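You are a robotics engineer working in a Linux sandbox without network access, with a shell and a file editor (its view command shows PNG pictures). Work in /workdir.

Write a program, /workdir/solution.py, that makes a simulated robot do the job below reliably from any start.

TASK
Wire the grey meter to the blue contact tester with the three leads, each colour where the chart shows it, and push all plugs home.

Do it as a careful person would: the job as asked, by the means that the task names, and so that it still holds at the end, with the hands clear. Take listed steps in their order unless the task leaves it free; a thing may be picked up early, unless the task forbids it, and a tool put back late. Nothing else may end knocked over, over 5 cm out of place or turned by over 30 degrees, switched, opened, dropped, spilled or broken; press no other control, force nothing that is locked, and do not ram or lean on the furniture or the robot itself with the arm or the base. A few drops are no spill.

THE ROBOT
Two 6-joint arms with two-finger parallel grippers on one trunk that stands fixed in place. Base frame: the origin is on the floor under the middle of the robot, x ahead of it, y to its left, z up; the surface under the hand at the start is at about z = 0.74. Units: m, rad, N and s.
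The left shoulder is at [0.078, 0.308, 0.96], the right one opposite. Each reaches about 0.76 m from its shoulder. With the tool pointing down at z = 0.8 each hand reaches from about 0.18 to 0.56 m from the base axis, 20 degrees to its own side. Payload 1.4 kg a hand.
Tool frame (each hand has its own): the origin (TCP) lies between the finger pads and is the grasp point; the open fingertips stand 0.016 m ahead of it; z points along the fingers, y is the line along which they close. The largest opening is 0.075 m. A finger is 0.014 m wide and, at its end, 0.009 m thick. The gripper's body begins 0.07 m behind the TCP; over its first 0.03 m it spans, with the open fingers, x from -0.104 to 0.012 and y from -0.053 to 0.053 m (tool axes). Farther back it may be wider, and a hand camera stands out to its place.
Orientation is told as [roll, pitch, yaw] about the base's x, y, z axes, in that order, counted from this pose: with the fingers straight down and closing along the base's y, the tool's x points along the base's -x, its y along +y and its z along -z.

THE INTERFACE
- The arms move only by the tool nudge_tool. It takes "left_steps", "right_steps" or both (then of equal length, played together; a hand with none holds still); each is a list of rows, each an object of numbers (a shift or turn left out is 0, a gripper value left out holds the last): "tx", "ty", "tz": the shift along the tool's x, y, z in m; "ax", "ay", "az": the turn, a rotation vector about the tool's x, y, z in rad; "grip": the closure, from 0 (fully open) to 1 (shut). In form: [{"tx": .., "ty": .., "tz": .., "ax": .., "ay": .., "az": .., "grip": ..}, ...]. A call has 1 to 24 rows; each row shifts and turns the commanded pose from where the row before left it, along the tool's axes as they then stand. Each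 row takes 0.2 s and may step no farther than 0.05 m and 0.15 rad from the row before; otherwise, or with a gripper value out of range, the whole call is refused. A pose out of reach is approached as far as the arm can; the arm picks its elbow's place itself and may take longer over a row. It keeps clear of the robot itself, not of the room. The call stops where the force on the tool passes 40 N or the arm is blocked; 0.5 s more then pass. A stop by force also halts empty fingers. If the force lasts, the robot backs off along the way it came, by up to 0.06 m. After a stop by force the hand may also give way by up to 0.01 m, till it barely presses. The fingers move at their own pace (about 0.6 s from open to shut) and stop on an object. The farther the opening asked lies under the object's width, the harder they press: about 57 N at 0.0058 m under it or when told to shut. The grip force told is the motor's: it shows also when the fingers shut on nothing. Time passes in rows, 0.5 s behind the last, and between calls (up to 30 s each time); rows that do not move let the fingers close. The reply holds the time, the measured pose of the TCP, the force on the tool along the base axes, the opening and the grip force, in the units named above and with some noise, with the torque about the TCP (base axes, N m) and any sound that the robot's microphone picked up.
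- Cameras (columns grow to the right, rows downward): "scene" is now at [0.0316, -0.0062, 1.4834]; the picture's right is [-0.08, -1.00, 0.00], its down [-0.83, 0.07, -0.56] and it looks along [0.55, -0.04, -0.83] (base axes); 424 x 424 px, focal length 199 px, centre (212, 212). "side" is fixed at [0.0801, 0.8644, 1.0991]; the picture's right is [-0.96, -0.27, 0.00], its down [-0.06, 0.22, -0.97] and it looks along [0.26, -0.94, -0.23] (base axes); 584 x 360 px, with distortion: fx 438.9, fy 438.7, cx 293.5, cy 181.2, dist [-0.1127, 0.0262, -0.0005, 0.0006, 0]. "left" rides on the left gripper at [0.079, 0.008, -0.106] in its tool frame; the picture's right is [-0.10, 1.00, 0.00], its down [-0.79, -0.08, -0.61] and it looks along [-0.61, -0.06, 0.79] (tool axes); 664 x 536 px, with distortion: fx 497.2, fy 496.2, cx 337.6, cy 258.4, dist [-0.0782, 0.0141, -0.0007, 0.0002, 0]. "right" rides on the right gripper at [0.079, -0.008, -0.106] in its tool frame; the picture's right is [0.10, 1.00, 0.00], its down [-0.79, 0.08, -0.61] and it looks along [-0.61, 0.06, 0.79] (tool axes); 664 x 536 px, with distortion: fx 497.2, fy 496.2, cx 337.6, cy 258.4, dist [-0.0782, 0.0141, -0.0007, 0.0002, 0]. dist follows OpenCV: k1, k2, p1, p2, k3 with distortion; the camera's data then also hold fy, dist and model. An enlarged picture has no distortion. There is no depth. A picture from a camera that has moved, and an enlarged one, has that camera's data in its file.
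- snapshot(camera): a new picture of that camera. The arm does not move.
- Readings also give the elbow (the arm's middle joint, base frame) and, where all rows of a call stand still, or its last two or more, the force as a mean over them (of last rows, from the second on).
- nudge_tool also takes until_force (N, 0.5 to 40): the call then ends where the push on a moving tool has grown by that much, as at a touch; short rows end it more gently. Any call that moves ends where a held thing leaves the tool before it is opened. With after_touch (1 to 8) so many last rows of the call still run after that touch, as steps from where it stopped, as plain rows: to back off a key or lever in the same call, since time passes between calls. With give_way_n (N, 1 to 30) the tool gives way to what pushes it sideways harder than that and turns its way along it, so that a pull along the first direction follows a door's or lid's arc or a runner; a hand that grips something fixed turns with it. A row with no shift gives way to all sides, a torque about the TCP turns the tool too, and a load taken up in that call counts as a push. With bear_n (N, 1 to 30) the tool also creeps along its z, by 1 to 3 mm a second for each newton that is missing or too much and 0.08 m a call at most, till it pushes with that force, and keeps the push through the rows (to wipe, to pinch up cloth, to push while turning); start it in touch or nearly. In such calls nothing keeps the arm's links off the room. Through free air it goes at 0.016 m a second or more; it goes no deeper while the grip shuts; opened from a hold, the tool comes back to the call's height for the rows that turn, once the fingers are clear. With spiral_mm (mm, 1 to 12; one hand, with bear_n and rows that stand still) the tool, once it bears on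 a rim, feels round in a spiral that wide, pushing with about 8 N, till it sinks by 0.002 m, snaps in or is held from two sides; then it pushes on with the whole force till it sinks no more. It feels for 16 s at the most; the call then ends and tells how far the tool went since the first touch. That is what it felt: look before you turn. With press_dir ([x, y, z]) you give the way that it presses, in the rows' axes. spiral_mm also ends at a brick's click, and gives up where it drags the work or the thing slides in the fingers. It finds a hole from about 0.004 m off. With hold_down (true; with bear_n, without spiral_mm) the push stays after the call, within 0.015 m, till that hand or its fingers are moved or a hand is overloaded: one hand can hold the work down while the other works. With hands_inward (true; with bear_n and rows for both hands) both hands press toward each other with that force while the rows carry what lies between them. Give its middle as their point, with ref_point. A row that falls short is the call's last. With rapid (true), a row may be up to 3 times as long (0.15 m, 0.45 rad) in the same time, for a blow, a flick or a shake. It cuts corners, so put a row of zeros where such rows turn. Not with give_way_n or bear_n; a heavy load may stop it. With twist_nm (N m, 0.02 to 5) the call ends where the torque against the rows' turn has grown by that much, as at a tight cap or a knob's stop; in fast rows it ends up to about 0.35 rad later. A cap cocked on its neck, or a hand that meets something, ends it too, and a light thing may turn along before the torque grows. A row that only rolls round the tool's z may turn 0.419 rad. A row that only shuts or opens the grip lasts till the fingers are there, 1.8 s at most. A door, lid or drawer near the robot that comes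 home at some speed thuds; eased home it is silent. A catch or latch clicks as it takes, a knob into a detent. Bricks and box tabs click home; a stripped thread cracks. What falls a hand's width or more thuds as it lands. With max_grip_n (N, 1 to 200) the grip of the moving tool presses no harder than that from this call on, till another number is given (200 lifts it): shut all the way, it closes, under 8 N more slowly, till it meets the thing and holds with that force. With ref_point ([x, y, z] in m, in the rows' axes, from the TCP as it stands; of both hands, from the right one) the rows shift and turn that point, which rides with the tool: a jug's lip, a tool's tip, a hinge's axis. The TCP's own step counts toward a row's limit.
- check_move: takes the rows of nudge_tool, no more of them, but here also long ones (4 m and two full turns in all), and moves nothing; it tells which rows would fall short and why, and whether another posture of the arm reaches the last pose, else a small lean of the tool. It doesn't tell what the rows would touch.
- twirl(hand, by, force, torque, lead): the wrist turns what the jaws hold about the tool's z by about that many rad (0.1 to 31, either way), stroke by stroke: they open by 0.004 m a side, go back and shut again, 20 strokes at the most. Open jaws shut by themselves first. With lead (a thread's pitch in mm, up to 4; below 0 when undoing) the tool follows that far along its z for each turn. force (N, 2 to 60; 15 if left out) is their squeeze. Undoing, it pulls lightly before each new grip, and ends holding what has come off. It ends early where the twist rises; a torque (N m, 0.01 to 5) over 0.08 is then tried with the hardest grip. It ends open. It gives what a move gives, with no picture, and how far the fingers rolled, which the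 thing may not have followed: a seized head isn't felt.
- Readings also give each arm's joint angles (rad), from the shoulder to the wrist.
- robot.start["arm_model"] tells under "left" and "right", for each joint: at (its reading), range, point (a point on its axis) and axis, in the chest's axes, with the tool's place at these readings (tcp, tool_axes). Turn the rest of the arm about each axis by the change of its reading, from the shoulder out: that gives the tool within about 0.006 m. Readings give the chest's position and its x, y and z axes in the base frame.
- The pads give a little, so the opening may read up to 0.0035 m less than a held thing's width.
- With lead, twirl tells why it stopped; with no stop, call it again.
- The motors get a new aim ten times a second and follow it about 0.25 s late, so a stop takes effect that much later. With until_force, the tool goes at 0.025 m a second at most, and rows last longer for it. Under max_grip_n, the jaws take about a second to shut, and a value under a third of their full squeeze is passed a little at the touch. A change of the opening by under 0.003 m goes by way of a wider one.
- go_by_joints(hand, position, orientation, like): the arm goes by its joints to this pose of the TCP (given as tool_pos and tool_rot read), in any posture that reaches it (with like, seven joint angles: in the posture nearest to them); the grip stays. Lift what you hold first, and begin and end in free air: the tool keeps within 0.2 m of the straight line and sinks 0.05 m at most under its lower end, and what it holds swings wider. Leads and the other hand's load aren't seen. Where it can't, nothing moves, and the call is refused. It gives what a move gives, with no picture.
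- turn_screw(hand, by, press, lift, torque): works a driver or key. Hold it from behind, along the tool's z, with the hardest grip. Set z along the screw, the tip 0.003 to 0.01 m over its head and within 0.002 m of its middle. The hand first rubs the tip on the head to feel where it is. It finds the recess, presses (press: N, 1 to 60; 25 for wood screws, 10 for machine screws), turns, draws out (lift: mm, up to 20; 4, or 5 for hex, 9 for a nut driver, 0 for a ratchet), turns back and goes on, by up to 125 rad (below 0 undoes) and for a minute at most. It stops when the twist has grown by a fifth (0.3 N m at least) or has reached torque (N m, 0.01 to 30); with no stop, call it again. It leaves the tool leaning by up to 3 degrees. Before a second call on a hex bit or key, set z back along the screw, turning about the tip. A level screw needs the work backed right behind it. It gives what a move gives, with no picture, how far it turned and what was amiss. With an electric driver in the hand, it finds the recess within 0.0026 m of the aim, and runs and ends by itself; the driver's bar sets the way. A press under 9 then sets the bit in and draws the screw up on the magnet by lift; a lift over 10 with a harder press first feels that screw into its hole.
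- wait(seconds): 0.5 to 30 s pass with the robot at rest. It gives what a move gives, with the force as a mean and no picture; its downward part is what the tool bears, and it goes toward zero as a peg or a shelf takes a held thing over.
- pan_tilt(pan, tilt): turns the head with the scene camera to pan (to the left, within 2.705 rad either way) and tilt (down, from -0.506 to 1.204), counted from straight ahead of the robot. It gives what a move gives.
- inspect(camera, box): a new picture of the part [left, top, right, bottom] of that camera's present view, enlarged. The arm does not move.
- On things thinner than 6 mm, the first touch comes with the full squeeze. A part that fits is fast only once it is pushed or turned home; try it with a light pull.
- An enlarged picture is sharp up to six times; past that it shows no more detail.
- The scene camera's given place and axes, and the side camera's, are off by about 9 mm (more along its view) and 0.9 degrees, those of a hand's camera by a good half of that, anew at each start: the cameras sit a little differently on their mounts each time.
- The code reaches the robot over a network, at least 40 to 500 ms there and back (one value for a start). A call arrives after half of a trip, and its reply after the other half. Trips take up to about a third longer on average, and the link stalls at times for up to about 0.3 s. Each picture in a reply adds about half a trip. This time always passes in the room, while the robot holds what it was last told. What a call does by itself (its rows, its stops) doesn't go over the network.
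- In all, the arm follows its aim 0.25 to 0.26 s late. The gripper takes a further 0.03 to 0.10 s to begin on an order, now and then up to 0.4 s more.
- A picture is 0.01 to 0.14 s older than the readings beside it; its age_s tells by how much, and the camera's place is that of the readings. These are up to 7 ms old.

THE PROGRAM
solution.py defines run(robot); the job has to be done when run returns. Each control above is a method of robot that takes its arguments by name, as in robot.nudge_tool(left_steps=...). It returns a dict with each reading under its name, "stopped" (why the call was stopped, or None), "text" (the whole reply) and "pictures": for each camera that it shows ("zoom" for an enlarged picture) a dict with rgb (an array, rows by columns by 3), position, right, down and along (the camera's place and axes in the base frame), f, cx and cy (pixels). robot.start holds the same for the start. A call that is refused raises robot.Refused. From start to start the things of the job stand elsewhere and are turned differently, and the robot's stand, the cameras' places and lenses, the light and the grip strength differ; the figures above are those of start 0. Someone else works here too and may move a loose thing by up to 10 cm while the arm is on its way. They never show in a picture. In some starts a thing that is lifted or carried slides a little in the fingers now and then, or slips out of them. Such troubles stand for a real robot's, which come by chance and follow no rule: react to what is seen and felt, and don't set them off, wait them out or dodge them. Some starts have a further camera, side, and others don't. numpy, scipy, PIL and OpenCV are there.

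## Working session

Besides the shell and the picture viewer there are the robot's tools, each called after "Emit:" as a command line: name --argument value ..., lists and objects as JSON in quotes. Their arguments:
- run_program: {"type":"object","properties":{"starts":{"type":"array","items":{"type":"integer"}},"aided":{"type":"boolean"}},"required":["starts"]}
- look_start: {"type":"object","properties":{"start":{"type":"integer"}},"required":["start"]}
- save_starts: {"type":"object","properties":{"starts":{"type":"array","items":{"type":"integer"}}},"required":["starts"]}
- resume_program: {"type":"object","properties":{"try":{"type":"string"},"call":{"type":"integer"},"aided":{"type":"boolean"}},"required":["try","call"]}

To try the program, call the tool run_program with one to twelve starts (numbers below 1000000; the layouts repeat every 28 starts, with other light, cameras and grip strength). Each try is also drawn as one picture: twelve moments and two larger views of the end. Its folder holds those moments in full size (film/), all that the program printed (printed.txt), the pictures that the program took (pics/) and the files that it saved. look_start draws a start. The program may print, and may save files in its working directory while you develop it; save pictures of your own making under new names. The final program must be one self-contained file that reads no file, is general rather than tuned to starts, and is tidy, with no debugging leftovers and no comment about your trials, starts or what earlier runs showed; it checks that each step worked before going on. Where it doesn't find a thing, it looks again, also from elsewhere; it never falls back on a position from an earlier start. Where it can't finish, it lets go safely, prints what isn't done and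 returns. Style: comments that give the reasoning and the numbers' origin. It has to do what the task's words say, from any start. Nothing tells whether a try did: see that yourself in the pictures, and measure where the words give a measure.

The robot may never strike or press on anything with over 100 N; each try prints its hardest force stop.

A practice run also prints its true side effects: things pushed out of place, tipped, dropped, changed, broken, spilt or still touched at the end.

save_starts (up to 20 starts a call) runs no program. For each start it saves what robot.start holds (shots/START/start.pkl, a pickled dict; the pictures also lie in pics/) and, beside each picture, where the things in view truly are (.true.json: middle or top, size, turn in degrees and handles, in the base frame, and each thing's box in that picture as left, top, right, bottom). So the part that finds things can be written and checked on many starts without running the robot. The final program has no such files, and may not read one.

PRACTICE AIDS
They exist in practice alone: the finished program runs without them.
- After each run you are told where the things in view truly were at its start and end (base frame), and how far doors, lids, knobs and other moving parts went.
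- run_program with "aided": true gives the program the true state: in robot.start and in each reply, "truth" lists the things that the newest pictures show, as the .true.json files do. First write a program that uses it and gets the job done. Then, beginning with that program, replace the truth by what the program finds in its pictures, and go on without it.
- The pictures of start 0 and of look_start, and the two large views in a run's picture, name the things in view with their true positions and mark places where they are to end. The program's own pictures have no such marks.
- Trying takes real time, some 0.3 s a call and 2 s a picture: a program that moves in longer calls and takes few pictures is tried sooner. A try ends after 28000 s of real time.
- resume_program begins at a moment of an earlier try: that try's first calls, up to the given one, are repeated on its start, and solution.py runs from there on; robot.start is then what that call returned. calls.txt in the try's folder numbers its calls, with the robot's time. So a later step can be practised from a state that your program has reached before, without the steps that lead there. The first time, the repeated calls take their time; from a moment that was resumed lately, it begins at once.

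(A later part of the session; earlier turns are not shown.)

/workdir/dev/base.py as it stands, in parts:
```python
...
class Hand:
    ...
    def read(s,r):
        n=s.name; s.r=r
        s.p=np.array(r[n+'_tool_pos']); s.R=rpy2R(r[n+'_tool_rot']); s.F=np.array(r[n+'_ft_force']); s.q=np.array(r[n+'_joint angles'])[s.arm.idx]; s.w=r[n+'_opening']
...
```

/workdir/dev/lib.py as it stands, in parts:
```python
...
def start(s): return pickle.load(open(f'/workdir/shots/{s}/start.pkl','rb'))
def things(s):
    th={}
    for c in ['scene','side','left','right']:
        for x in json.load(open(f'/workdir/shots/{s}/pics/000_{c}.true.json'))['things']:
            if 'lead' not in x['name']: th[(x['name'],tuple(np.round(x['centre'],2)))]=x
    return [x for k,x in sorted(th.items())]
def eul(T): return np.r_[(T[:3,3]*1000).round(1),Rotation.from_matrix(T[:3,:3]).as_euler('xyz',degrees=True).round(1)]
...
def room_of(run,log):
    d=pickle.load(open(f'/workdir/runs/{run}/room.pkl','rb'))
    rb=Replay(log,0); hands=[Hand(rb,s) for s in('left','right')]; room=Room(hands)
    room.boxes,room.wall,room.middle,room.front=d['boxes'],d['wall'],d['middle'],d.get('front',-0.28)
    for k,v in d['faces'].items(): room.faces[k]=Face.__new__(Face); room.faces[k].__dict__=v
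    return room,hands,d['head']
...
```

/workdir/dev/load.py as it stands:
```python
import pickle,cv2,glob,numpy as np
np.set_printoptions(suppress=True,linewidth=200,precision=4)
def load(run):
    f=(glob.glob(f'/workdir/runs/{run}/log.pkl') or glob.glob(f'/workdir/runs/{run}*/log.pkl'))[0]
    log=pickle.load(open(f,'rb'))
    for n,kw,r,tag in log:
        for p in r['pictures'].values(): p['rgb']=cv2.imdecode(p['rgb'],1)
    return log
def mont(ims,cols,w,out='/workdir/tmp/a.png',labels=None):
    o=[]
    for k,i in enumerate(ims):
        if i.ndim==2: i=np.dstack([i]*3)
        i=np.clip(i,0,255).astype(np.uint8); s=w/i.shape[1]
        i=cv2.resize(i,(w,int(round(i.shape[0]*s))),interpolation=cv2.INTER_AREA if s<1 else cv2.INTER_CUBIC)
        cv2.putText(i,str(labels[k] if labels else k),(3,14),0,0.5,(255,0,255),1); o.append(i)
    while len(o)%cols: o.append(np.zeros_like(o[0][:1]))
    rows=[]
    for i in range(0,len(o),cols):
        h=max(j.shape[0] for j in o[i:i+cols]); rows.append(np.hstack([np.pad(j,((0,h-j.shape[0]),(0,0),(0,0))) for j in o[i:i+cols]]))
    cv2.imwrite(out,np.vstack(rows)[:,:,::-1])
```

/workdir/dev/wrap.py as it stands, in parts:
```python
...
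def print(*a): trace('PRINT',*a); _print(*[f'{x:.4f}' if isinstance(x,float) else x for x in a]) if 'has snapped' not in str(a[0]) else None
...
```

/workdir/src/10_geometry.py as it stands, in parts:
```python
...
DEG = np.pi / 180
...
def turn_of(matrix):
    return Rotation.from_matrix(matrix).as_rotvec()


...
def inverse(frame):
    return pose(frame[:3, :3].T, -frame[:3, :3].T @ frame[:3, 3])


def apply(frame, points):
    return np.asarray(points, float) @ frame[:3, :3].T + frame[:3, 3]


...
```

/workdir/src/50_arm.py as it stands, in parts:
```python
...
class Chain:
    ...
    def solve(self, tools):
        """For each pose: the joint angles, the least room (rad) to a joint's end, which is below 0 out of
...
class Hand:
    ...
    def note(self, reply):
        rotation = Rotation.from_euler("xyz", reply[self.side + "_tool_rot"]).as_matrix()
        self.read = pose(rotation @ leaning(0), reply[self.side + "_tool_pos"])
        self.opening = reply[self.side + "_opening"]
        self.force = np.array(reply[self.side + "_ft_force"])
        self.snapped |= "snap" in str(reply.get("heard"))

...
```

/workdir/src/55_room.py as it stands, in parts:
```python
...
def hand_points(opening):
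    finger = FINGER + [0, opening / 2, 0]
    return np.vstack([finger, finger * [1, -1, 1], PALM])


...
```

```bash
cd /workdir && cat dev/wrap.py dev/logger.py dev/lib.py tmp/t.py tmp/v.py; ls runs | tail -20; df -h /workdir | tail -1
```

```text
# ---- development wrapper
import pickle,time,traceback
_R=[None]; _T=[]; RES=[]
def eul(T): return np.r_[(T[:3,3]*1000).round(1),Rotation.from_matrix(T[:3,:3]).as_euler('xyz',degrees=True).round(1)]
def trace(*a):
    s=' '.join(f'{x:.2f}' if isinstance(x,float) else str(x) for x in a)
    _T.append(f'[{len(_R[0].log)-1}] '+s)
_look=Hand.look
def _look2(self,at=None):
    import sys
    _R[0].tag=sys._getframe(1).f_code.co_name
    v=_look(self,at); _R[0].log[-1][2]['state']=dict(frame=v.frame,pose=self.pose,held=self.held,opening=self.opening,tilt=self.tilt,sag=self.sag,side=self.side,boxes=dict(_R[1].room.boxes),job=_R[2]); _R[0].tag=''; return v
Hand.look=_look2
_pick=Wiring.pick
def _pick2(self,job,plug,plan):
    _R[2]=tuple(job); return _pick(self,job,plug,plan)
Wiring.pick=_pick2
_print=print
def print(*a): trace('PRINT',*a); _print(*[f'{x:.4f}' if isinstance(x,float) else x for x in a]) if 'has snapped' not in str(a[0]) else None
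def run(robot):
    np.set_printoptions(suppress=True,linewidth=200,precision=1)
    robot=Logged(robot); W=Wiring(robot); _R[:]=[robot,W,None]; t=time.process_time()
    try: W.work()
    except Exception: _print(traceback.format_exc()[-700:])
    finally:
        _print('seated',len(W.room.seated),'cpu %.0f'%(time.process_time()-t)); robot.dump(); open('trace.txt','w').write('\n'.join(_T)+'\n')
        pickle.dump(dict(front=W.room.front,boxes=W.room.boxes,wall=W.room.wall,middle=W.room.middle,head=W.head_error,res=RES,faces={k:f.__dict__ for k,f in W.room.faces.items()}),open('room.pkl','wb'))
class Logged:
    """development only: keeps every reply"""
    def __init__(s,robot):
        s._r=robot; s.start=robot.start; s.Refused=robot.Refused; s.log=[]; s.tag=''; s._keep('start',{},robot.start)
    def _keep(s,name,kw,r):
        import cv2
        q={k:v for k,v in r.items() if k!='pictures'}
        q['pictures']={c:{**p,'rgb':cv2.imencode('.png',p['rgb'])[1]} for c,p in r.get('pictures',{}).items()}
        s.log.append((name,kw,q,s.tag))
    def __getattr__(s,name):
        def f(**kw):
            r=getattr(s._r,name)(**kw); s._keep(name,kw,r); return r
        return f
    def dump(s):
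        import pickle
        pickle.dump(s.log,open('log.pkl','wb'))
import sys,json,time,pickle,glob; sys.path.insert(0,'/workdir/dev')
from load import *
for f in sorted(glob.glob('/workdir/src/[1-9]*.py')): exec(compile(open(f).read(),f,'exec'))
def start(s): return pickle.load(open(f'/workdir/shots/{s}/start.pkl','rb'))
def things(s):
    th={}
    for c in ['scene','side','left','right']:
        for x in json.load(open(f'/workdir/shots/{s}/pics/000_{c}.true.json'))['things']:
            if 'lead' not in x['name']: th[(x['name'],tuple(np.round(x['centre'],2)))]=x
    return [x for k,x in sorted(th.items())]
def eul(T): return np.r_[(T[:3,3]*1000).round(1),Rotation.from_matrix(T[:3,:3]).as_euler('xyz',degrees=True).round(1)]
def line3(im,v,a,b,col=(0,255,0),k=1):
    p=(v.pixels(np.linspace(a,b,12))+.5)*k-.5
    cv2.polylines(im,[np.round(p*8).astype(np.int32)],False,col,1,cv2.LINE_AA,3)
class Replay:
    """feeds logged picture replies from index i on"""
    def __init__(s,log,i): s.log=log; s.i=i; s.start=log[0][2]
    def __getattr__(s,name):
        def f(**kw):
            n,k,r,t=s.log[s.i]; s.i+=1; assert n==name,(n,name); return r
        return f
def mosaic(log,i):
    """the head mosaic that begins with the snapshot at index i"""
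    view=View(log[i][2]['pictures']['scene'])
    view.rgb=cv2.resize(view.rgb,None,fx=4,fy=4)
    view.size,view.focal,view.centre=view.size*4,view.focal*4,view.centre*4+1.5
    i+=1
    while i<len(log) and log[i][0]=='inspect' and log[i][1]['camera']=='scene':
        tile=View(log[i][2]['pictures']['zoom']); scale=view.focal/tile.focal
        cv2.warpAffine(tile.rgb,np.c_[np.diag(scale),view.centre-scale*tile.centre],tuple(map(int,view.size)),view.rgb,borderMode=cv2.BORDER_TRANSPARENT); i+=1
    return view
def surveys(log): return [i for i,(n,k,r,t) in enumerate(log) if n=='snapshot' and k['camera']=='scene' and i+1<len(log) and log[i+1][0]=='inspect']
def room_of(run,log):
    d=pickle.load(open(f'/workdir/runs/{run}/room.pkl','rb'))
    rb=Replay(log,0); hands=[Hand(rb,s) for s in('left','right')]; room=Room(hands)
    room.boxes,room.wall,room.middle,room.front=d['boxes'],d['wall'],d['middle'],d.get('front',-0.28)
    for k,v in d['faces'].items(): room.faces[k]=Face.__new__(Face); room.faces[k].__dict__=v
    return room,hands,d['head']
np.set_printoptions(suppress=True,linewidth=200,precision=2)
def trace(*a): print(*a)
RES=[]
import sys,re
run=sys.argv[1]; a=int(sys.argv[2]) if len(sys.argv)>2 else 0; b=int(sys.argv[3]) if len(sys.argv)>3 else 10**6
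skip=sys.argv[4].split(',') if len(sys.argv)>4 else ['seated','face','relax','held']
P=[]
def flush():
    if P: print(f'[{P[0][0]}] pushes {len(P)}: from {P[0][2]} to {P[-1][2]} F {P[-1][1]} {P[-1][3]}'); P.clear()
for l in open(f'/workdir/runs/{run}/trace.txt'):
    l=re.sub(r'np\.float\d+\(([^)]*)\)',r'\1',l.rstrip()); l=re.sub(r' +',' ',l).replace('[ ','[').replace("'","").replace('.0,',',').replace('.0)',')')
    m=re.match(r'\[(\d+)\] (\w+)',l)
    if not m or not a<=int(m[1])<=b: continue
    if m[2]=='push' and 'allpush' not in skip:
        q=re.match(r'\[(\d+)\] push (\S+) (\[.*?\]) (.*)',l); P.append(q.groups()); continue
    flush()
    if m[2] not in skip: print(l[:250])
flush()
import sys; sys.path.insert(0,'dev')
from load import *
log=load(sys.argv[1]); tags=sys.argv[2].split(','); cols=int(sys.argv[3]); w=int(sys.argv[4])
ims=[];lab=[]
for i,(n,kw,r,tag) in enumerate(log):
    if (tag in tags or 'all' in tags or str(i) in tags) and r['pictures'] and i>0:
        for c,p in r['pictures'].items(): ims.append(p['rgb']); lab.append(f'{i} {kw.get("camera")} {tag}')
print(lab)
mont(ims,cols,w,labels=lab)
011_start16
011_start20
011_start24
011_start3
011_start5
011_start6
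011_start8
012_start14
013_start20
014_start14
015_start14
015_start2
015_start20
015_start3
016_start29
016_start30
016_start36
016_start44
016_start48
016_start52
/dev/vda        252G  2.8G   79G   4% /
```

```bash
cd /workdir && python3 tmp/t.py 016_start44 0 100000 seated,face,relax,held,see | cut -c1-200 | head -120
```

```text
[18] loose [(black, 0.77, 301, -474, -60), (black, 0.72, 629, -230, 120), (red, 0.94, 643, -198, -50), (red, 0.78, 184, -559, -50), (yellow, 0.9, 569, -195, -50), (yellow, 0.69, 206, -534, -50)]
[18] JOB (black, tester, 0) right [301.1 -473.6 746.7 0. 0. -60. ] plug 1.21
[24] plan plug 1.43 0.00 [-34.5 0. 9.1 180. 40. 180. ]
[31] grip 1.66 12.20 [-0.4 -1. 0. ]
[49] pushes 11: from [-14.5 -0. 1.3] to [-1.9 -0.3 0.6] F 6.50 [-8.6 -1.2 2.3] snap
[61] PRINT The black plug has snapped into the testers socket 1.
[67] loose [(black, 0.69, 649, -265, -70), (red, 0.94, 643, -198, -50), (red, 0.78, 184, -559, -50), (yellow, 0.92, 569, -195, -50), (yellow, 0.69, 206, -534, -50)]
[67] JOB (yellow, meter, 1) right [569.2 -195.2 746.7 0. 0. -50. ] plug 1.53
[72] plan plug 1.40 0.00 [-34.2 0. 8.6 180. 45. 180. ]
[81] grip 1.99 11.90 [-1.5 0.7 5.5]
[98] pushes 12: from [-14.4 0.3 2.4] to [-0.3 -1. 0.8] F 8.00 [-7.8 -1.6 0.8] snap
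[111] PRINT The yellow plug has snapped into the meters socket 2.
[117] loose [(black, 0.7, 637, -227, 110), (red, 0.94, 643, -198, -50), (red, 0.78, 184, -559, -50), (yellow, 0.7, 206, -534, -50)]
[117] JOB (red, meter, 0) right [643.2 -198.2 746.7 0. 0. -50. ] plug 1.44
[121] plan plug 1.49 0.00 [-34.2 0. 8.6 180. 45. 180. ]
[133] grip 3.48 11.80 [-4.3 -0.6 6.3]
[147] pushes 17: from [-13.7 0.7 1.7] to [2.5 -0.8 -0.4] F 15.50 [-18.7 -3.5 2.4] snap
[165] PRINT The red plug has snapped into the meters socket 1.
[170] loose [(black, 0.7, 640, -227, 100), (red, 0.74, 183, -559, -50), (yellow, 0.75, 207, -531, -30)]
[170] JOB (yellow, tester, 3) right [207.4 -531.3 746.7 0. 0. -30. ] plug 3.71
[176] plan plug 3.84 10.00 [-29. 0. 12.8 180. 18. 180. ]
[184] grip 2.10 11.90 [0.3 0.5 -0.3]
[202] pushes 4: from [-12.3 -0.1 1.6] to [-7.5 -1. 0.6] F 3.50 [-6.6 -0.5 2.4]
[208] stays [-8.6 0.1 0.6 -0.4 -1.4 0.2]
[215] regrip 0.00 [-40.4 0. 14.6 -179.6 17.8 -179.4]
[216] PRINT Trying again: the yellow plug fell from its socket.
[222] loose [(black, 0.68, 640, -227, 100), (red, 0.74, 185, -559, -40)]
[224] search [0.2 -0.4 0.7] []
[228] search [0.1 -0.5 0.7] []
[232] search [0. -0.5 0.7] []
[236] search [0.5 -0.3 0.7] []
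[240] search [0.2 -0.6 0.7] []
[244] search [0.1 -0.6 0.7] []
[248] search [0.6 -0.2 0.7] []
[251] search [0.7 -0.3 0.7] []
[251] JOB (red, tester, 1) right [185. -559.4 746.7 0. 0. -40. ] plug 3.06
[258] plan plug 2.22 10.00 [-34.5 0. 9.1 180. 40. 180. ]
[268] grip 2.39 11.90 [-0.1 0.5 3.1]
[284] pushes 17: from [-13.6 1.4 1.3] to [2.3 0.7 -0.2] F 14.00 [-16.7 -1.4 1.7] snap
[302] PRINT The red plug has snapped into the testers socket 2.
[307] loose [(black, 0.69, 640, -227, 100)]
[309] search [0.4 -0.5 0.7] []
[311] search [0.3 -0.6 0.7] []
[313] search [0.4 -0.6 0.7] []
[315] search [0.2 -0.4 0.7] []
[319] search [0.1 -0.5 0.7] []
[323] search [0. -0.5 0.7] []
[327] search [0.5 -0.3 0.7] []
[331] search [0.2 -0.6 0.7] []
[335] search [0.1 -0.6 0.7] []
[338] search [0.4 -0.5 0.7] []
[340] search [0.6 -0.2 0.7] []
[344] search [0.3 -0.6 0.7] []
[346] search [0.4 -0.6 0.7] []
[349] search [0.7 -0.3 0.7] [(black, 0.79, 647, -262, -80)]
[349] JOB (black, meter, 3) right [647.3 -262.3 746.7 0. 0. -80. ] drag 11.46
[367] drag 1.97 3.20 [629.1 -186.5 755.1 180. 45. 150. ] [490.5 -106.5 760.1 180. 45. 150. ]
[374] loose [(black, 0.79, 542, -179, -60)]
[376] search [0.7 -0.3 0.7] []
[376] JOB (black, meter, 3) right [542.1 -178.6 746.7 0. 0. -60. ] plug 0.89
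[382] plan plug 0.89 0.00 [-34.2 0. 8.6 180. 45. 180. ]
[393] grip 1.40 12.10 [-0.3 0.8 5.4]
[411] pushes 11: from [-14. -0.3 0.5] to [-1.2 -0.5 0.6] F 6.50 [-9.8 -1.9 4. ] snap
[423] PRINT The black plug has snapped into the meters socket 4.
[429] loose []
[431] search [0.2 -0.4 0.7] []
[435] search [0.1 -0.5 0.7] []
[439] search [0. -0.5 0.7] []
[443] search [0.5 -0.3 0.7] []
[447] search [0.2 -0.6 0.7] []
[451] search [0.1 -0.6 0.7] []
[454] search [0.4 -0.5 0.7] []
[456] search [0.6 -0.2 0.7] []
[460] search [0.3 -0.6 0.7] []
[462] search [0.4 -0.6 0.7] []
[464] search [0.2 -0.2 0.7] []
[466] search [0.3 -0.2 0.7] []
[468] search [0.4 -0.1 0.7] []
[471] search [0.2 -0.3 0.7] []
[474] search [0.4 -0.1 0.7] []
[476] search [0.3 -0.3 0.7] []
[478] search [0.4 -0.2 0.7] []
[480] search [0.4 -0.2 0.7] []
[482] search [0.5 -0. 0.7] []
[486] search [0.3 -0.4 0.7] []
[490] search [0.5 -0.1 0.7] []
[492] search [0.4 -0.4 0.7] []
[494] search [0.4 -0.3 0.7] []
[496] search [0.5 0. 0.7] []
[498] search [0.5 -0.1 0.7] []
[502] search [0.2 -0.5 0.7] []
[506] search [0.5 -0.2 0.7] []
[508] search [0.6 -0. 0.7] []
[511] search [0.4 -0.4 0.7] []
[515] search [0.6 -0.1 0.7] []
[517] search [0.6 -0.1 0.7] []
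[521] search [0.2 -0.6 0.7] []
[523] search [0.1 -0.6 0.7] []
[526] search [0.6 -0.2 0.7] []
[530] search [0.7 -0.1 0.7] []
[534] search [0.7 -0.3 0.7] []
[538] search [0.3 -0.7 0.7] []
[541] search [0.2 -0.7 0.7] []
[545] search [0.7 -0.2 0.7] []
[549] search [0.2 -0.8 0.7] []
[549] PRINT Not done: the yellow plug is not in the testers socket 4.
```

```bash
cd /workdir && python3 tmp/t.py 016_start48 0 100000 seated,face,see,search | cut -c1-170 | grep -n -A45 "JOB (yellow, tester" | head -110; python3 tmp/t.py 016_start44 184 222 seated,see,allpush
```

```text
43:[268] JOB (yellow, tester, 3) right [264.9 -450.5 746.7 0. 0. -30. ] carry 9.61
44-[271] PRINT Trying again: the fingers have no room at the yellow plug.
45-[279] loose [(red, 0.74, 262, -592, -40), (yellow, 0.9, 265, -450, -30)]
46:[279] JOB (yellow, tester, 3) right [264.9 -450.5 746.7 0. 0. -30. ] drag 13.49
47-[291] drag 1.98 3.30 [197.6 -428.5 755.6 -180. -8. -160. ] [211.5 -269.1 760.6 -180. -8. -160. ]
48-[302] loose [(red, 0.6, 211, -511, -40), (yellow, 0.9, 270, -442, -10)]
49:[302] JOB (yellow, tester, 3) right [269.6 -441.8 746.7 0. 0. -10. ] plug 13.50
50-[308] plan plug 13.53 30.00 [-29. 0. 12.8 180. 18. 180. ]
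51-[318] grip 4.96 12.00 [0.5 -0.1 0.4]
52-[320] held [-28.3 -0.3 15.6 12.6] slide 1.00 1.87 0.06
53-[324] held [-27.9 -0.2 16.3 10.8] slide -1.50 2.06 0.07
54-[330] held [-27.3 -0.3 16.6 8.7] slide -2.00 1.95 0.09
55-[334] pushes 4: from [-12.5 -0.3 0.4] to [-9. 0.2 0.4] F 3.50 [-6.9 -0.9 6.8]
56-[338] relax [-10. -0.1 0.5] [-1.2 -1.1 4.9]
57-[339] held [-27.3 -0.5 16.8 8.1] slide -2.25 3.58 0.09
58-[340] stays [-9.5 -0.5 1.1 -0.4 -0.2 0.5]
59-[345] held [-26.9 -0.3 16.8 6.6] slide -3.00 2.69 0.09
60-[351] pushes 7: from [-12.5 0.1 0.9] to [-9.3 -1. 0.7] F 9.50 [-13.6 -1.8 6.8]
61-[358] relax [-13.3 0.1 -0.1] [-2.9 -1.3 3.3]
62-[359] held [-27.1 -0.3 16.8 7.2] slide -3.00 1.97 0.09
63-[360] stays [-13.5 -0.7 -0. -0.8 1.5 0.1]
64-[364] held [-27.1 -0.3 16.8 7.5] slide -3.00 2.28 0.09
65-[369] pushes 6: from [-21.2 -0.7 -0.3] to [-12.5 -0.9 0.3] F 5.00 [-13.1 0.3 17.1]
66-[375] relax [-14.4 -0.1 -0.1] [-4.1 0.4 18.5]
67-[377] held [-26.3 -0.2 16.2 7.2] slide -0.50 2.37 0.08
68-[386] pushes 5: from [-13.6 0.3 -0. ] to [-10. -0.5 0.3] F 3.50 [-4. -0.7 3.7]
69-[391] relax [-11.2 -1.2 -0.4] [-2.5 -0.4 6.8]
70-[392] held [-26.7 -0.3 16.1 8.4] slide 0.00 2.45 0.07
71-[393] stays [-11.1 -0.3 0.3 -0.3 1.7 -0. ]
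72-[396] held [-26.6 -0.3 15.9 9. ] slide 0.25 1.96 0.07
73-[400] pushes 2: from [-20.5 -0.5 0.1] to [-20.5 -0.2 0.2] F 3.50 [-12.6 0.7 18.1]
74-[402] relax [-21.3 0.2 0.1] [-3.2 -0.1 15.7]
75-[410] held [-26.6 -0.2 16.1 8.1] slide 0.25 3.98 0.07
76-[415] pushes 9: from [-14.1 -0.6 0.6] to [-3. -0.8 0.1] F 9.50 [-6.1 1.4 -5.7]
77-[424] relax [-5.6 -0.9 -0.6] [1.4 -1.2 0.9]
78-[425] held [-27.1 -0.3 16.4 10.2] slide -1.75 2.69 0.07
79-[426] stays [-6.3 -0.2 0.9 0.1 2.5 0. ]
80-[431] regrip 0.00 [-40.4 0. 18.5 179.9 7.7 179.6]
81-[432] PRINT Trying again: the yellow plug fell from its socket.
82-[442] loose [(red, 0.61, 215, -507, 10)]
83-[442] JOB (red, tester, 1) right [214.6 -506.8 746.7 0. 0. 10. ] plug 3.30
84-[449] plan plug 2.64 10.00 [-35.7 0. 9.4 180. 35. 180. ]
85-[453] grip 4.90 11.80 [-3.4 1.7 11.1]
86-[455] held [-33.9 -0.3 11.8 37.1] slide 2.50 9.07 0.01
87-[460] held [-35.6 -0.6 12.2 36.8] slide 0.75 7.77 0.00
88-[466] held [-33.7 -0.4 11.7 37.2] slide 2.50 10.11 0.01
89-[475] pushes 11: from [-11.3 0.6 3. ] to [3.6 -0.9 0.1] F 6.50 [-10.2 -1.3 4.5] snap
90-[486] relax [2.5 -1.1 -3.3] [-8.8 -0.9 14. ]
91-[487] PRINT The red plug has snapped into the testers socket 2.
92-[496] loose []
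93-[592] PRINT Not done: the yellow plug is not in the testers socket 4.
94-[592] PRINT Not done: the black plug is not in the testers socket 1.
[184] grip 2.10 11.90 [0.3 0.5 -0.3]
[186] held [-27. 0. 14.1 19.1] slide 0.00 4.45 0.09
[188] face [1.4 -5.8 -1.6 -3.1 -1.4 -0.2]
[189] held [-27.1 -0.1 14.4 18.5] slide -0.75 6.35 0.08
[191] face [-0. 0.1 -0.3 0.1 -0.2 0.1]
[193] held [-27.6 -0. 14.8 18. ] slide -2.25 5.60 0.06
[194] face [0. -0.2 0.2 0. 0.1 -0.1]
[202] push 2 [-12.3 -0.1 1.6] [-2.5 -0.6 0.9]
[203] push 2.00 [-11.3 -0.3 1.5] [-5. -0.8 3.1]
[204] push 2.00 [-11.3 -0.4 0.6] [-3.8 0.4 3. ]
[205] push 3.50 [-7.5 -1. 0.6] [-6.6 -0.5 2.4]
[206] relax [-8.5 -0.3 -0.2] [-2.3 -1.2 4.4]
[207] held [-27.2 -0.2 14.6 16.4] slide -1.75 4.59 0.06
[208] face [0.1 -0.1 0.4 0.2 -0.1 0. ]
[208] stays [-8.6 0.1 0.6 -0.4 -1.4 0.2]
[215] regrip 0.00 [-40.4 0. 14.6 -179.6 17.8 -179.4]
[216] PRINT Trying again: the yellow plug fell from its socket.
[222] loose [(black, 0.68, 640, -227, 100), (red, 0.74, 185, -559, -40)]
```

```bash
cd /workdir && python3 tmp/v.py 016_start44 207,208,224,240,274,280 3 600
```

```text
['207 right check_held', '208 right see_socket', '224 right search', '240 right search', '274 right see_socket', '280 right see_socket']
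```

View /workdir/tmp/a.png

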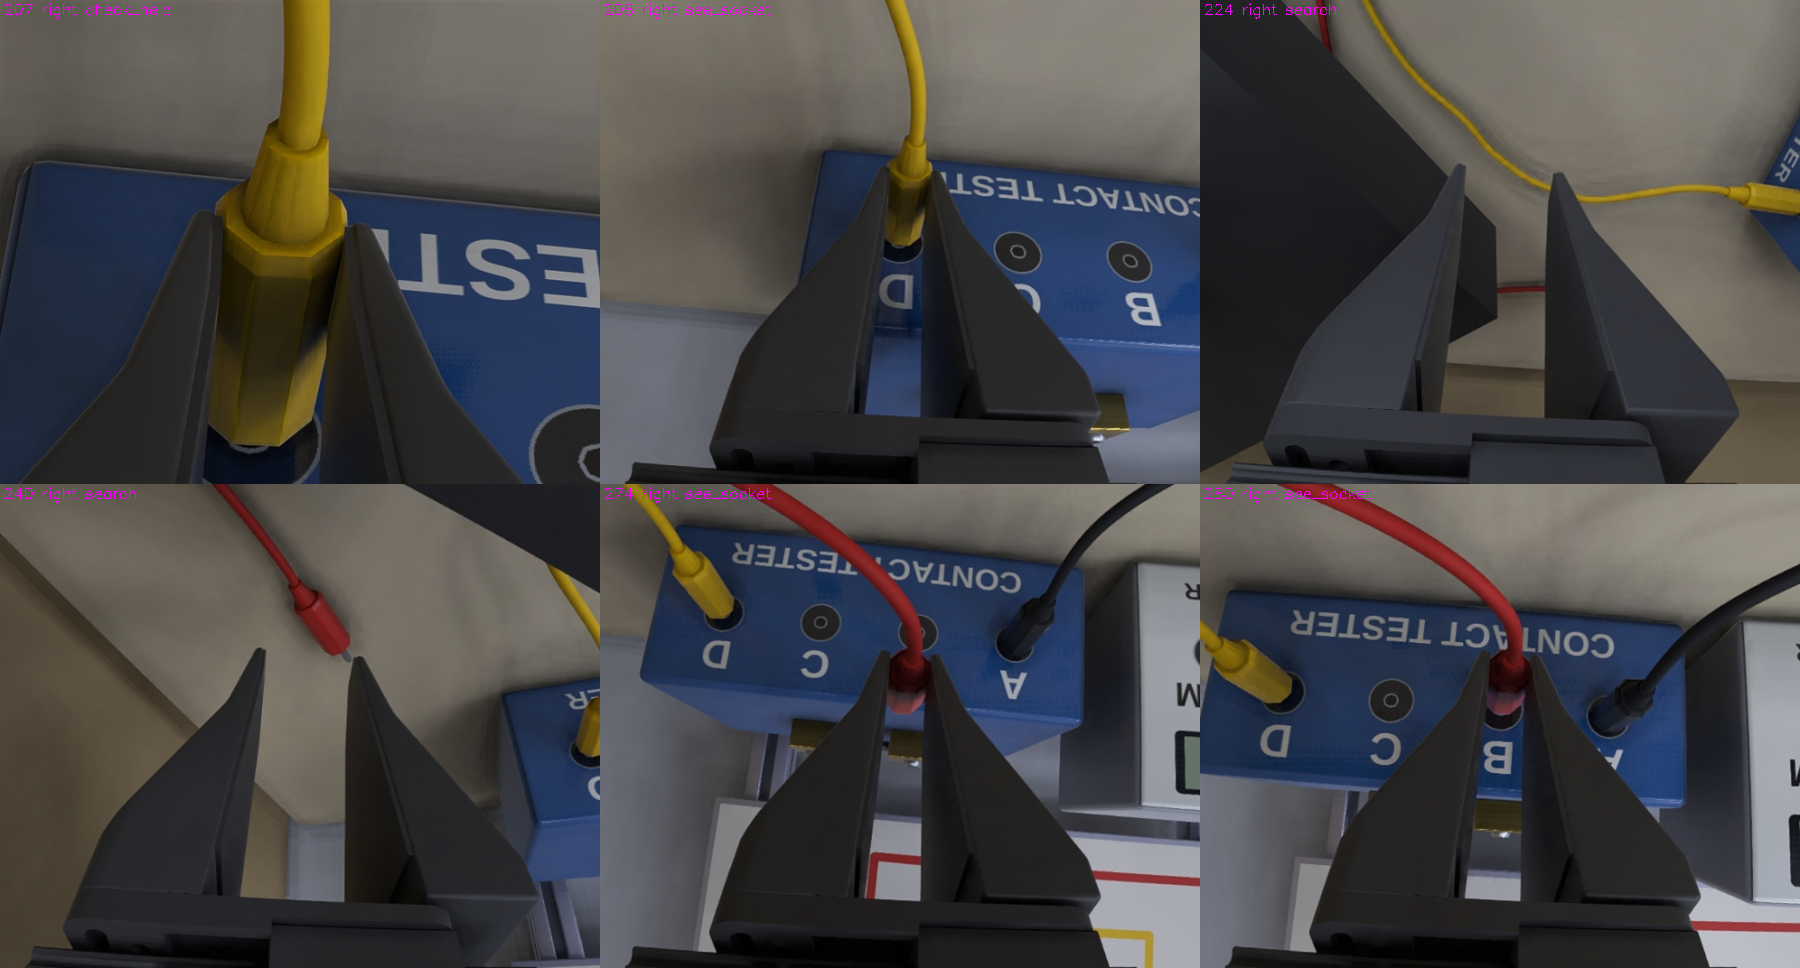

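```bash
cd /workdir && cat > tmp/d1.py <<'E'
exec(open('dev/lib.py').read())
for run,ids in (('016_start44',range(200,290)),('016_start48',range(415,470))):
    log=load(run); last=None
    for i in ids:
        n,k,r,t=log[i]
        for x in r.get('truth',[]) if isinstance(r.get('truth'),list) else (r.get('truth') or {}).get('things',[]):
            if 'yellow' in x['name'] and 'plug' in x['name'] and x['centre'][1]<-0.4 or ('tester' in x['name'] and last is None):
                s=str({a:b for a,b in x.items() if a not in('box','boxes')})
                if s!=last: print(run,i,s[:260]); last=s
E
python3 tmp/d1.py | head -40; python3 -c "
import pickle;d=pickle.load(open('/workdir/shots/16/start.pkl','rb'));print(d['arm_model']['right']['range'])"
```

```text
016_start44 200 {'name': 'yellow plug', 'centre': [0.286, -0.509, 0.785], 'size': [0.013, 0.013, 0.056], 'yaw': -135.0, 'tilt': 90, 'foot_top_z': [0.778, 0.792]}
016_start44 201 {'name': 'yellow plug', 'centre': [0.286, -0.51, 0.785], 'size': [0.013, 0.013, 0.056], 'yaw': -135.0, 'tilt': 90, 'foot_top_z': [0.778, 0.792]}
016_start44 202 {'name': 'yellow plug', 'centre': [0.288, -0.513, 0.787], 'size': [0.013, 0.013, 0.056], 'yaw': -135.0, 'tilt': 91, 'foot_top_z': [0.779, 0.794]}
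016_start44 203 {'name': 'yellow plug', 'centre': [0.289, -0.514, 0.787], 'size': [0.013, 0.013, 0.056], 'yaw': -135.0, 'tilt': 90, 'foot_top_z': [0.78, 0.794]}
016_start44 204 {'name': 'yellow plug', 'centre': [0.289, -0.514, 0.786], 'size': [0.013, 0.013, 0.056], 'yaw': -135.0, 'tilt': 91, 'foot_top_z': [0.779, 0.794]}
016_start44 205 {'name': 'yellow plug', 'centre': [0.291, -0.516, 0.786], 'size': [0.013, 0.013, 0.056], 'yaw': -135.0, 'tilt': 92, 'foot_top_z': [0.778, 0.794]}
016_start44 215 {'name': 'yellow plug', 'centre': [0.292, -0.516, 0.784], 'size': [0.013, 0.013, 0.056], 'yaw': -138.0, 'tilt': 97, 'foot_top_z': [0.773, 0.795]}
016_start44 216 {'name': 'yellow plug', 'centre': [0.291, -0.516, 0.786], 'size': [0.013, 0.013, 0.056], 'yaw': -135.0, 'tilt': 93, 'foot_top_z': [0.777, 0.794]}
016_start44 273 {'name': 'yellow plug', 'centre': [0.291, -0.516, 0.786], 'size': [0.013, 0.013, 0.056], 'yaw': -135.0, 'tilt': 92, 'foot_top_z': [0.777, 0.794]}
016_start48 415 {'name': 'yellow plug', 'centre': [0.257, -0.494, 0.79], 'size': [0.013, 0.013, 0.056], 'yaw': -139.0, 'tilt': 90, 'foot_top_z': [0.783, 0.797]}
016_start48 416 {'name': 'yellow plug', 'centre': [0.257, -0.494, 0.79], 'size': [0.013, 0.013, 0.056], 'yaw': -139.0, 'tilt': 89, 'foot_top_z': [0.782, 0.797]}
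016_start48 417 {'name': 'yellow plug', 'centre': [0.258, -0.495, 0.789], 'size': [0.013, 0.013, 0.056], 'yaw': -139.0, 'tilt': 89, 'foot_top_z': [0.781, 0.796]}
016_start48 419 {'name': 'yellow plug', 'centre': [0.258, -0.495, 0.789], 'size': [0.013, 0.013, 0.056], 'yaw': -139.0, 'tilt': 89, 'foot_top_z': [0.782, 0.797]}
016_start48 420 {'name': 'yellow plug', 'centre': [0.258, -0.495, 0.789], 'size': [0.013, 0.013, 0.056], 'yaw': -139.0, 'tilt': 88, 'foot_top_z': [0.782, 0.797]}
016_start48 421 {'name': 'yellow plug', 'centre': [0.258, -0.495, 0.789], 'size': [0.013, 0.013, 0.056], 'yaw': -139.0, 'tilt': 88, 'foot_top_z': [0.781, 0.797]}
016_start48 423 {'name': 'yellow plug', 'centre': [0.263, -0.501, 0.788], 'size': [0.013, 0.013, 0.056], 'yaw': -139.0, 'tilt': 88, 'foot_top_z': [0.78, 0.796]}
016_start48 424 {'name': 'yellow plug', 'centre': [0.263, -0.502, 0.789], 'size': [0.013, 0.013, 0.056], 'yaw': -138.0, 'tilt': 86, 'foot_top_z': [0.78, 0.797]}
016_start48 427 {'name': 'yellow plug', 'centre': [0.263, -0.501, 0.786], 'size': [0.013, 0.013, 0.056], 'yaw': -138.0, 'tilt': 92, 'foot_top_z': [0.779, 0.794]}
016_start48 431 {'name': 'yellow plug', 'centre': [0.262, -0.502, 0.785], 'size': [0.013, 0.013, 0.056], 'yaw': -137.0, 'tilt': 95, 'foot_top_z': [0.775, 0.794]}
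016_start48 432 {'name': 'yellow plug', 'centre': [0.263, -0.501, 0.786], 'size': [0.013, 0.013, 0.056], 'yaw': -138.0, 'tilt': 92, 'foot_top_z': [0.777, 0.794]}
016_start48 453 {'name': 'yellow plug', 'centre': [0.263, -0.501, 0.786], 'size': [0.013, 0.013, 0.056], 'yaw': -138.0, 'tilt': 92, 'foot_top_z': [0.778, 0.794]}
016_start48 461 {'name': 'yellow plug', 'centre': [0.262, -0.501, 0.786], 'size': [0.013, 0.013, 0.056], 'yaw': -138.0, 'tilt': 92, 'foot_top_z': [0.778, 0.794]}
[[-2.58309, 3.01942], [-1.53589, 2.05949], [0.0, 0.0], [0.03491, 3.05433], [-1.53589, 1.53589], [0.03491, 3.10669], [-2.05949, 2.05949]]
```

```bash
cd /workdir && cat > tmp/d2.py <<'E'
exec(open('dev/lib.py').read())
import os
for run in sorted(os.listdir('runs')):
    if run<'010' or not os.path.exists(f'runs/{run}/log.pkl'): continue
    log=pickle.load(open(f'runs/{run}/log.pkl','rb')); out={}
    for n,k,r,t in log:
        s=r.get('state')
        if t=='see_socket' and s and s['job'] and s['job'][1]=='tester' and s['side']=='right':
            b=s['boxes']['tester']; v=b[:3,:3].T@turn_of(s['tilt'])/DEG
            out[s['job'][2]]=(v.round(1).tolist(),round(s['sag']*1000,1))
    print(run,out)
E
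python3 tmp/d2.py
```

```text
010_start0 {}
010_start1 {}
010_start16 {}
010_start20 {}
010_start22 {}
010_start24 {}
010_start25 {}
010_start26 {}
010_start3 {}
010_start5 {}
010_start6 {}
010_start8 {}
011_start1 {}
011_start16 {}
011_start20 {}
011_start24 {}
011_start3 {}
011_start5 {}
011_start6 {}
011_start8 {}
012_start14 {}
013_start20 {}
014_start14 {3: ([1.1, -0.8, 0.5], np.float64(-4.8)), 1: ([1.5, -0.0, 1.3], np.float64(-4.3))}
015_start14 {3: ([1.1, -0.7, 0.6], np.float64(-4.9)), 0: ([1.5, -0.4, 1.7], np.float64(-2.7)), 1: ([1.5, -0.0, 1.3], np.float64(-4.3))}
015_start2 {0: ([-3.8, 0.9, 3.5], np.float64(2.7)), 3: ([-3.6, 1.2, 2.6], np.float64(1.8)), 1: ([-3.7, 1.4, 3.1], np.float64(2.4))}
015_start20 {3: ([3.5, 2.0, -3.2], np.float64(2.1)), 1: ([2.9, 2.8, -1.6], np.float64(6.2))}
015_start3 {0: ([-0.7, -0.2, 2.3], np.float64(-1.1)), 1: ([-0.8, 0.3, 2.1], np.float64(-1.8)), 3: ([-1.0, -0.0, 1.1], np.float64(-2.1))}
016_start29 {1: ([-0.2, 1.3, 5.3], np.float64(-0.4)), 3: ([1.6, 0.7, 5.1], np.float64(1.0)), 0: ([-0.2, 1.2, 5.3], np.float64(-0.6))}
016_start30 {0: ([-3.9, 1.0, 4.7], np.float64(2.4)), 3: ([-3.6, 1.8, 3.9], np.float64(0.3)), 1: ([-3.8, 1.6, 4.3], np.float64(1.5))}
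016_start36 {}
016_start44 {0: ([-2.5, 1.3, 3.5], np.float64(1.1)), 3: ([-0.6, 1.6, 3.5], np.float64(1.0)), 1: ([-2.3, 1.7, 3.4], np.float64(1.5))}
016_start48 {3: ([2.5, 2.3, -3.6], np.float64(0.9)), 1: ([2.4, 3.9, -2.6], np.float64(2.5))}
016_start52 {3: ([-0.4, 0.6, -1.2], np.float64(1.9)), 0: ([0.8, 0.7, -0.3], np.float64(-2.1)), 1: ([0.5, 1.1, -0.8], np.float64(-0.4))}
```

```bash
cd /workdir && grep -h regrip runs/*/trace.txt | cut -c1-120; python3 tmp/t.py 016_start36 0 30 | cut -c1-200 | head -12; cat > tmp/d3.py <<'E'
exec(open('dev/lib.py').read())
log=load('016_start36'); room,hands,head=room_of('016_start36',log)
print(eul(room.wall),eul(room.middle))
h=hands[1]
for i in range(0,8):
    n,k,r,t=log[i]
    if 'right_tool_pos' in r:
        h.note(r); a,rm,links=h.chain.solve([h.read])
        print(i,n,list(k)[:1],r.get('stopped'),eul(h.read),(a[0]/DEG).round(),'links',(apply(inverse(room.wall),links[0])[:,1]*1000).round(),'hand',round(apply(inverse(room.wall)@h.read,hand_points(h.opening))[:,1].min()*1000),r['right_ft_force'])
print('shoulder',apply(inverse(room.wall),h.chain.points[0]))
for s in range(28):
    st=start(s); print(s,round(st['head pan, tilt'][0],2),np.round(np.array(st['left_joint angles'])[[0,1,3]]/DEG),np.round(np.array(st['right_joint angles'])[[0,1,3]]/DEG),end=' | ' if s%2==0 else '\n')
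E
python3 tmp/d3.py
```

```text
[409] regrip 0.10 [ -41.7    0.3    8.9 -180.    40.3 -180. ]
[416] regrip 0.00 [ -44.7    0.3    8.9 -180.    40.3 -180. ]
[349] regrip 12.00 [ -40.4   -0.3   12.2 -180.    17.9  180. ]
[538] regrip 11.90 [ -40.3   -0.3   10.3 -180.    43.5 -180. ]
[132] regrip 12.00 [ -40.4    0.    13.7 -179.9   18.1 -179.4]
[84] regrip 12.00 [ -38.8    0.    10.4  179.8   42.3 -179.3]
[148] regrip 11.90 [-37.6   0.    9.  179.2  43.9 179.2]
[344] regrip 11.70 [-39.2   0.    9.9 179.4  42.  179.2]
[425] regrip 11.90 [-45.    0.    6.2 179.7  47.5 179.6]
[215] regrip 0.00 [ -40.4    0.    14.6 -179.6   17.8 -179.4]
[83] regrip 12.10 [-36.6   0.   10.8 179.6  45.  179.7]
[431] regrip 0.00 [-40.4   0.   18.5 179.9   7.7 179.6]
[75] regrip 5.80 [ -40.4    0.    10.8  180.    17.9 -179.8]
[251] regrip 12.00 [ -37.1    0.     7.4  180.    38.9 -179.3]
[2] STOP stopped in row 6 (right hand): the arm was blocked (forearm on something outside); the commanded pose is now the measured one [-2.6 1.3 -0.2]
[2] PRINT Looking again: the right arm was stopped (stopped in row 6 (right hand): the arm was blocked (forearm on something outside); the commanded pose is now the measured one).
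[4] STOP stopped in row 5 (right hand): the arm was blocked (forearm on something outside); the commanded pose is now the measured one [0.6 2.3 0.8]
[4] PRINT Looking again: the right arm was stopped (stopped in row 5 (right hand): the arm was blocked (forearm on something outside); the commanded pose is now the measured one).
[733.6  52.6 740.    0.    0.   44. ] [467.7 328.2 740.    0.    0.   44. ]
0 start [] None [ 301.  -244.2  884.3 -179.9    0.2 -179.9] [ 11.   8. 118.  54.  90.  11.] links [183. 152. 120.  89.  57.  57.] hand -25 [-0.7, -1.4, -0.2]
1 nudge_tool ['left_steps'] None [ 301.  -244.3  884.3 -179.9    0.2 -180. ] [ 11.   8. 118.  54.  90.  11.] links [183. 152. 120.  88.  57.  57.] hand -26 [0.0, -0.2, -0.2]
2 nudge_tool ['right_steps'] stopped in row 6 (right hand): the arm was blocked (forearm on something outside); the commanded pose is now the measured one [ 304.3 -229.4  943.6  174.7    0.1  163.9] [  9.   3. 110.  65.  85.  25.] links [195. 159. 123.  87.  51.  50.] hand -26 [-2.6, 1.3, -0.2]
3 nudge_tool ['left_steps'] None [ 303.9 -229.8  941.9  175.     0.1  164.2] [  9.   3. 110.  64.  86.  25.] links [195. 159. 123.  87.  52.  50.] hand -26 [-2.3, 1.8, 0.7]
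4 nudge_tool ['right_steps'] stopped in row 5 (right hand): the arm was blocked (forearm on something outside); the commanded pose is now the measured one [ 286.8 -227.5  974.6  175.8   -5.1  156.3] [  8.   2. 105.  75.  84.  32.] links [197. 160. 123.  85.  48.  50.] hand -18 [0.6, 2.3, 0.8]
5 nudge_tool ['left_steps'] None [ 287.1 -227.3  974.4  175.7   -5.1  156.3] [  8.   2. 105.  75.  84.  32.] links [197. 160. 122.  85.  48.  50.] hand -18 [0.2, 2.5, 0.1]
6 nudge_tool ['right_steps'] None [ 361.3 -247.2 1298.   108.2   43.5  112.9] [ -2. -25.  82.  46.  78.  42.] links [279. 248. 217. 186. 155. 103.] hand -34 [-0.6, 1.3, -1.7]
7 pan_tilt ['pan'] None [ 361.5 -247.4 1298.2  108.1   43.6  112.6] [ -2. -25.  82.  46.  79.  42.] links [279. 248. 217. 186. 155. 104.] hand -34 [0.3, -0.4, 0.9]
shoulder [-0.73  0.21  0.18]
0 -0.08 [-23.   6.  91.] [12.  9. 87.] | 1 -0.73 [ 0.  5. 91.] [ -1.  -7. 103.]
2 0.05 [-28.   5.  91.] [27.  9. 86.] | 3 -0.22 [ 0.  5. 91.] [14. 10. 85.]
4 -0.27 [ 0.  5. 91.] [10.  5. 91.] | 5 -0.04 [-28.   5.  91.] [27.  9. 87.]
6 -0.17 [-27.   5.  91.] [28. 11. 84.] | 7 -0.22 [-0.  5. 91.] [ 7.  2. 94.]
8 0.5 [ -2.  -8. 104.] [ 11.   8. 118.] | 9 -0.12 [45. 20. 72.] [12.  9. 87.]
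10 -0.19 [ 0.  5. 91.] [ 8.  3. 93.] | 11 -0.15 [45. 21. 72.] [12.  8. 87.]
12 -0.25 [ 0.  5. 91.] [24.  4. 92.] | 13 -0.02 [43. 16. 78.] [27.  9. 87.]
14 0.0 [42. 14. 80.] [26.  8. 88.] | 15 -0.12 [45. 20. 72.] [10.  6. 90.]
16 -0.59 [ 0.  5. 91.] [-60.   3.  93.] | 17 -0.16 [ 0.  5. 91.] [ 6.  1. 96.]
18 -0.36 [ 0.  5. 91.] [-14.   6.  90.] | 19 -0.13 [ 0.  5. 91.] [ 6.  1. 95.]
20 -0.77 [ 0.  5. 91.] [-4.  2. 94.] | 21 -0.09 [44. 18. 75.] [24.  4. 92.]
22 -0.18 [-20.   6.  90.] [11.  7. 89.] | 23 -0.01 [42. 13. 81.] [23.  3. 93.]
24 -0.68 [ 0.  5. 91.] [-11.   4.  92.] | 25 -0.15 [-26.   5.  91.] [13.  9. 86.]
26 -0.14 [-26.   6.  91.] [26.  8. 88.] | 27 -0.1 [-28.   5.  91.] [28. 12. 83.]
```

```bash
cd /workdir && cat tmp/s4.py | head -30; python3 tmp/t.py 016_start48 0 270 seated,face,held,relax,see | cut -c1-200; python3 - <<'E'
exec(open('dev/lib.py').read())
for x in things(20): print(x['name'],x['centre'],x.get('yaw'))
E
```

```text
exec(open('/workdir/dev/lib.py').read())
ims=[]
for a in sys.argv[1:]:
    run,ids=a.split(':'); log=load(run); room,hands,head=room_of(run,log); S=surveys(log); print(run,S)
    for i in map(int,ids.split(',')):
        i=S[i] if i<10 else max(s for s in S if s<=i)
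        v=mosaic(log,i); v.frame=shift(*-head)@v.frame
        off=(inverse(room.wall)@room.middle)[1,3]; F=room.middle@shift(y=-off); room.front=front_in(v,room.middle); print('wall',off,room.front)
        xs=np.arange(0.2,-0.36,-MM); ys=np.arange(0.88,-0.04,-MM)
        flat,_=v.flatten(grid(F,0,xs,1,ys)); flat=np.ascontiguousarray(flat.astype(np.uint8))
        def px(p): q=apply(inverse(F),p); return np.stack([(0.88-q[...,1])/MM,(0.2-q[...,0])/MM],-1).round().astype(int)
        cv2.polylines(flat,[px(apply(F,[[-0.27,0,0],[-0.27,0.77,0],[0.14,0.77,0],[0.14,0,0]]))],True,(0,255,255),1)
        g=Ground(v,(room.middle@shift(-0.05))[:3,3],0.5,room,[(h.note(log[i-1][2]) if 'left_opening' in log[i-1][2] else None) or h for h in hands])
        for c in COLOURS:
            for sc,f in g.plugs(c):
                p=px(apply(f,[[0,0,0],[-BODY,0,0]])); cv2.line(flat,tuple(p[0]),tuple(p[1]),(0,255,0),1); cv2.putText(flat,f'{c[0]}{sc:.2f}',tuple(p[0]+[8,-5]),0,0.5,(255,0,255),1,cv2.LINE_AA)
        ims.append(flat)
mont(ims,2,800)
[24] loose [(black, 0.76, 483, -193, -50), (red, 0.91, 721, -248, -50), (red, 0.82, 260, -597, -60), (yellow, 0.94, 266, -448, -30), (yellow, 0.9, 560, -66, -30)]
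[26] search [0.2 -0.5 0.7] [(black, 0.72, 184, -477, -40)]
[30] search [0.1 -0.5 0.7] []
[34] search [0.7 -0.3 0.7] []
[34] JOB (black, meter, 3) right [482.7 -193.4 746.7 0. 0. -50. ] plug 0.89
[40] plan plug 0.89 0.00 [-34.2 0. 8.6 180. 45. 180. ]
[48] grip 2.69 11.90 [-0.8 1.1 4. ]
[62] pushes 15: from [-10. 1.7 5.3] to [6.5 -0.6 1.8] F 11.00 [-7. 2. -1.3]
[79] stays [-0.9 -0.1 -0. 0.3 1.4 -0. ]
[83] regrip 12.10 [-36.6 0. 10.8 179.6 45. 179.7]
[84] pushes 3: from [0.5 -1.4 0.6] to [1.5 -1.7 0.3] F 3.50 [-9.2 -2. 4.1] snap
[88] PRINT The black plug has snapped into the meters socket 4.
[98] loose [(red, 0.91, 722, -249, -50), (red, 0.82, 260, -597, -60), (yellow, 0.96, 266, -448, -30), (yellow, 0.91, 560, -66, -30)]
[98] JOB (yellow, meter, 1) right [559.9 -66.5 746.7 0. 0. -30. ] plug 0.89
[102] plan plug 0.89 0.00 [-34.2 0. 8.6 180. 45. 180. ]
[113] grip 1.11 11.90 [-0.7 -0.3 4. ]
[132] pushes 11: from [-13.8 -0.4 2.5] to [0.4 -0.7 1.2] F 6.50 [-7.5 0.9 3.2] snap
[144] PRINT The yellow plug has snapped into the meters socket 2.
[153] loose [(red, 0.91, 721, -248, -50), (red, 0.81, 260, -597, -60), (yellow, 0.93, 265, -450, -30)]
[155] search [0.5 -0.3 0.7] []
[155] JOB (red, meter, 0) right [720.7 -248.4 746.7 0. 0. -50. ] plug 3.34
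[161] plan plug 4.88 40.00 [-34.2 0. 8.6 180. 45. 180. ]
[180] grip -0.72 11.90 [-3.8 -1.5 0.9]
[182] PRINT Trying again: no free way for the right arm.
[206] loose [(red, 0.94, 576, -161, -60), (red, 0.84, 263, -593, -50), (yellow, 0.92, 265, -450, -30)]
[206] JOB (red, meter, 0) right [575.6 -160.9 746.7 0. 0. -60. ] plug 1.37
[211] plan plug 1.60 0.00 [-34.2 0. 8.6 180. 45. 180. ]
[228] grip 1.87 12.00 [2.3 2.3 4. ]
[243] pushes 15: from [-14. 0.1 1.5] to [1.4 -1.2 1.3] F 9.50 [-10.6 -2.6 -0.6] snap
[259] PRINT The red plug has snapped into the meters socket 1.
[268] loose [(red, 0.74, 262, -592, -40), (yellow, 0.9, 265, -450, -30)]
[268] JOB (yellow, tester, 3) right [264.9 -450.5 746.7 0. 0. -30. ] carry 9.61
black plug [0.184, -0.464, 0.747] -135.0
black plug [0.474, -0.175, 0.747] -135.0
blue contact tester [0.368, -0.521, 0.789] -139.0
grey meter [0.569, -0.381, 0.798] -127.0
red plug [0.722, -0.23, 0.747] -142.0
yellow plug [0.252, -0.444, 0.747] -121.0
yellow plug [0.549, -0.048, 0.747] -118.0
```

```bash
cd /workdir && python3 tmp/s4.py 016_start48:24,496 >/dev/null; cp tmp/a.png tmp/b.png; python3 tmp/v.py 016_start48 26,30 2 700; python3 - <<'E'
from PIL import Image
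a=Image.open('/workdir/tmp/b.png');b=Image.open('/workdir/tmp/a.png')
c=Image.new('RGB',(max(a.width,b.width),a.height+b.height));c.paste(a,(0,0));c.paste(b,(0,a.height));c.save('/workdir/tmp/a.png')
E
```

```text
['26 right search', '30 right search']
```

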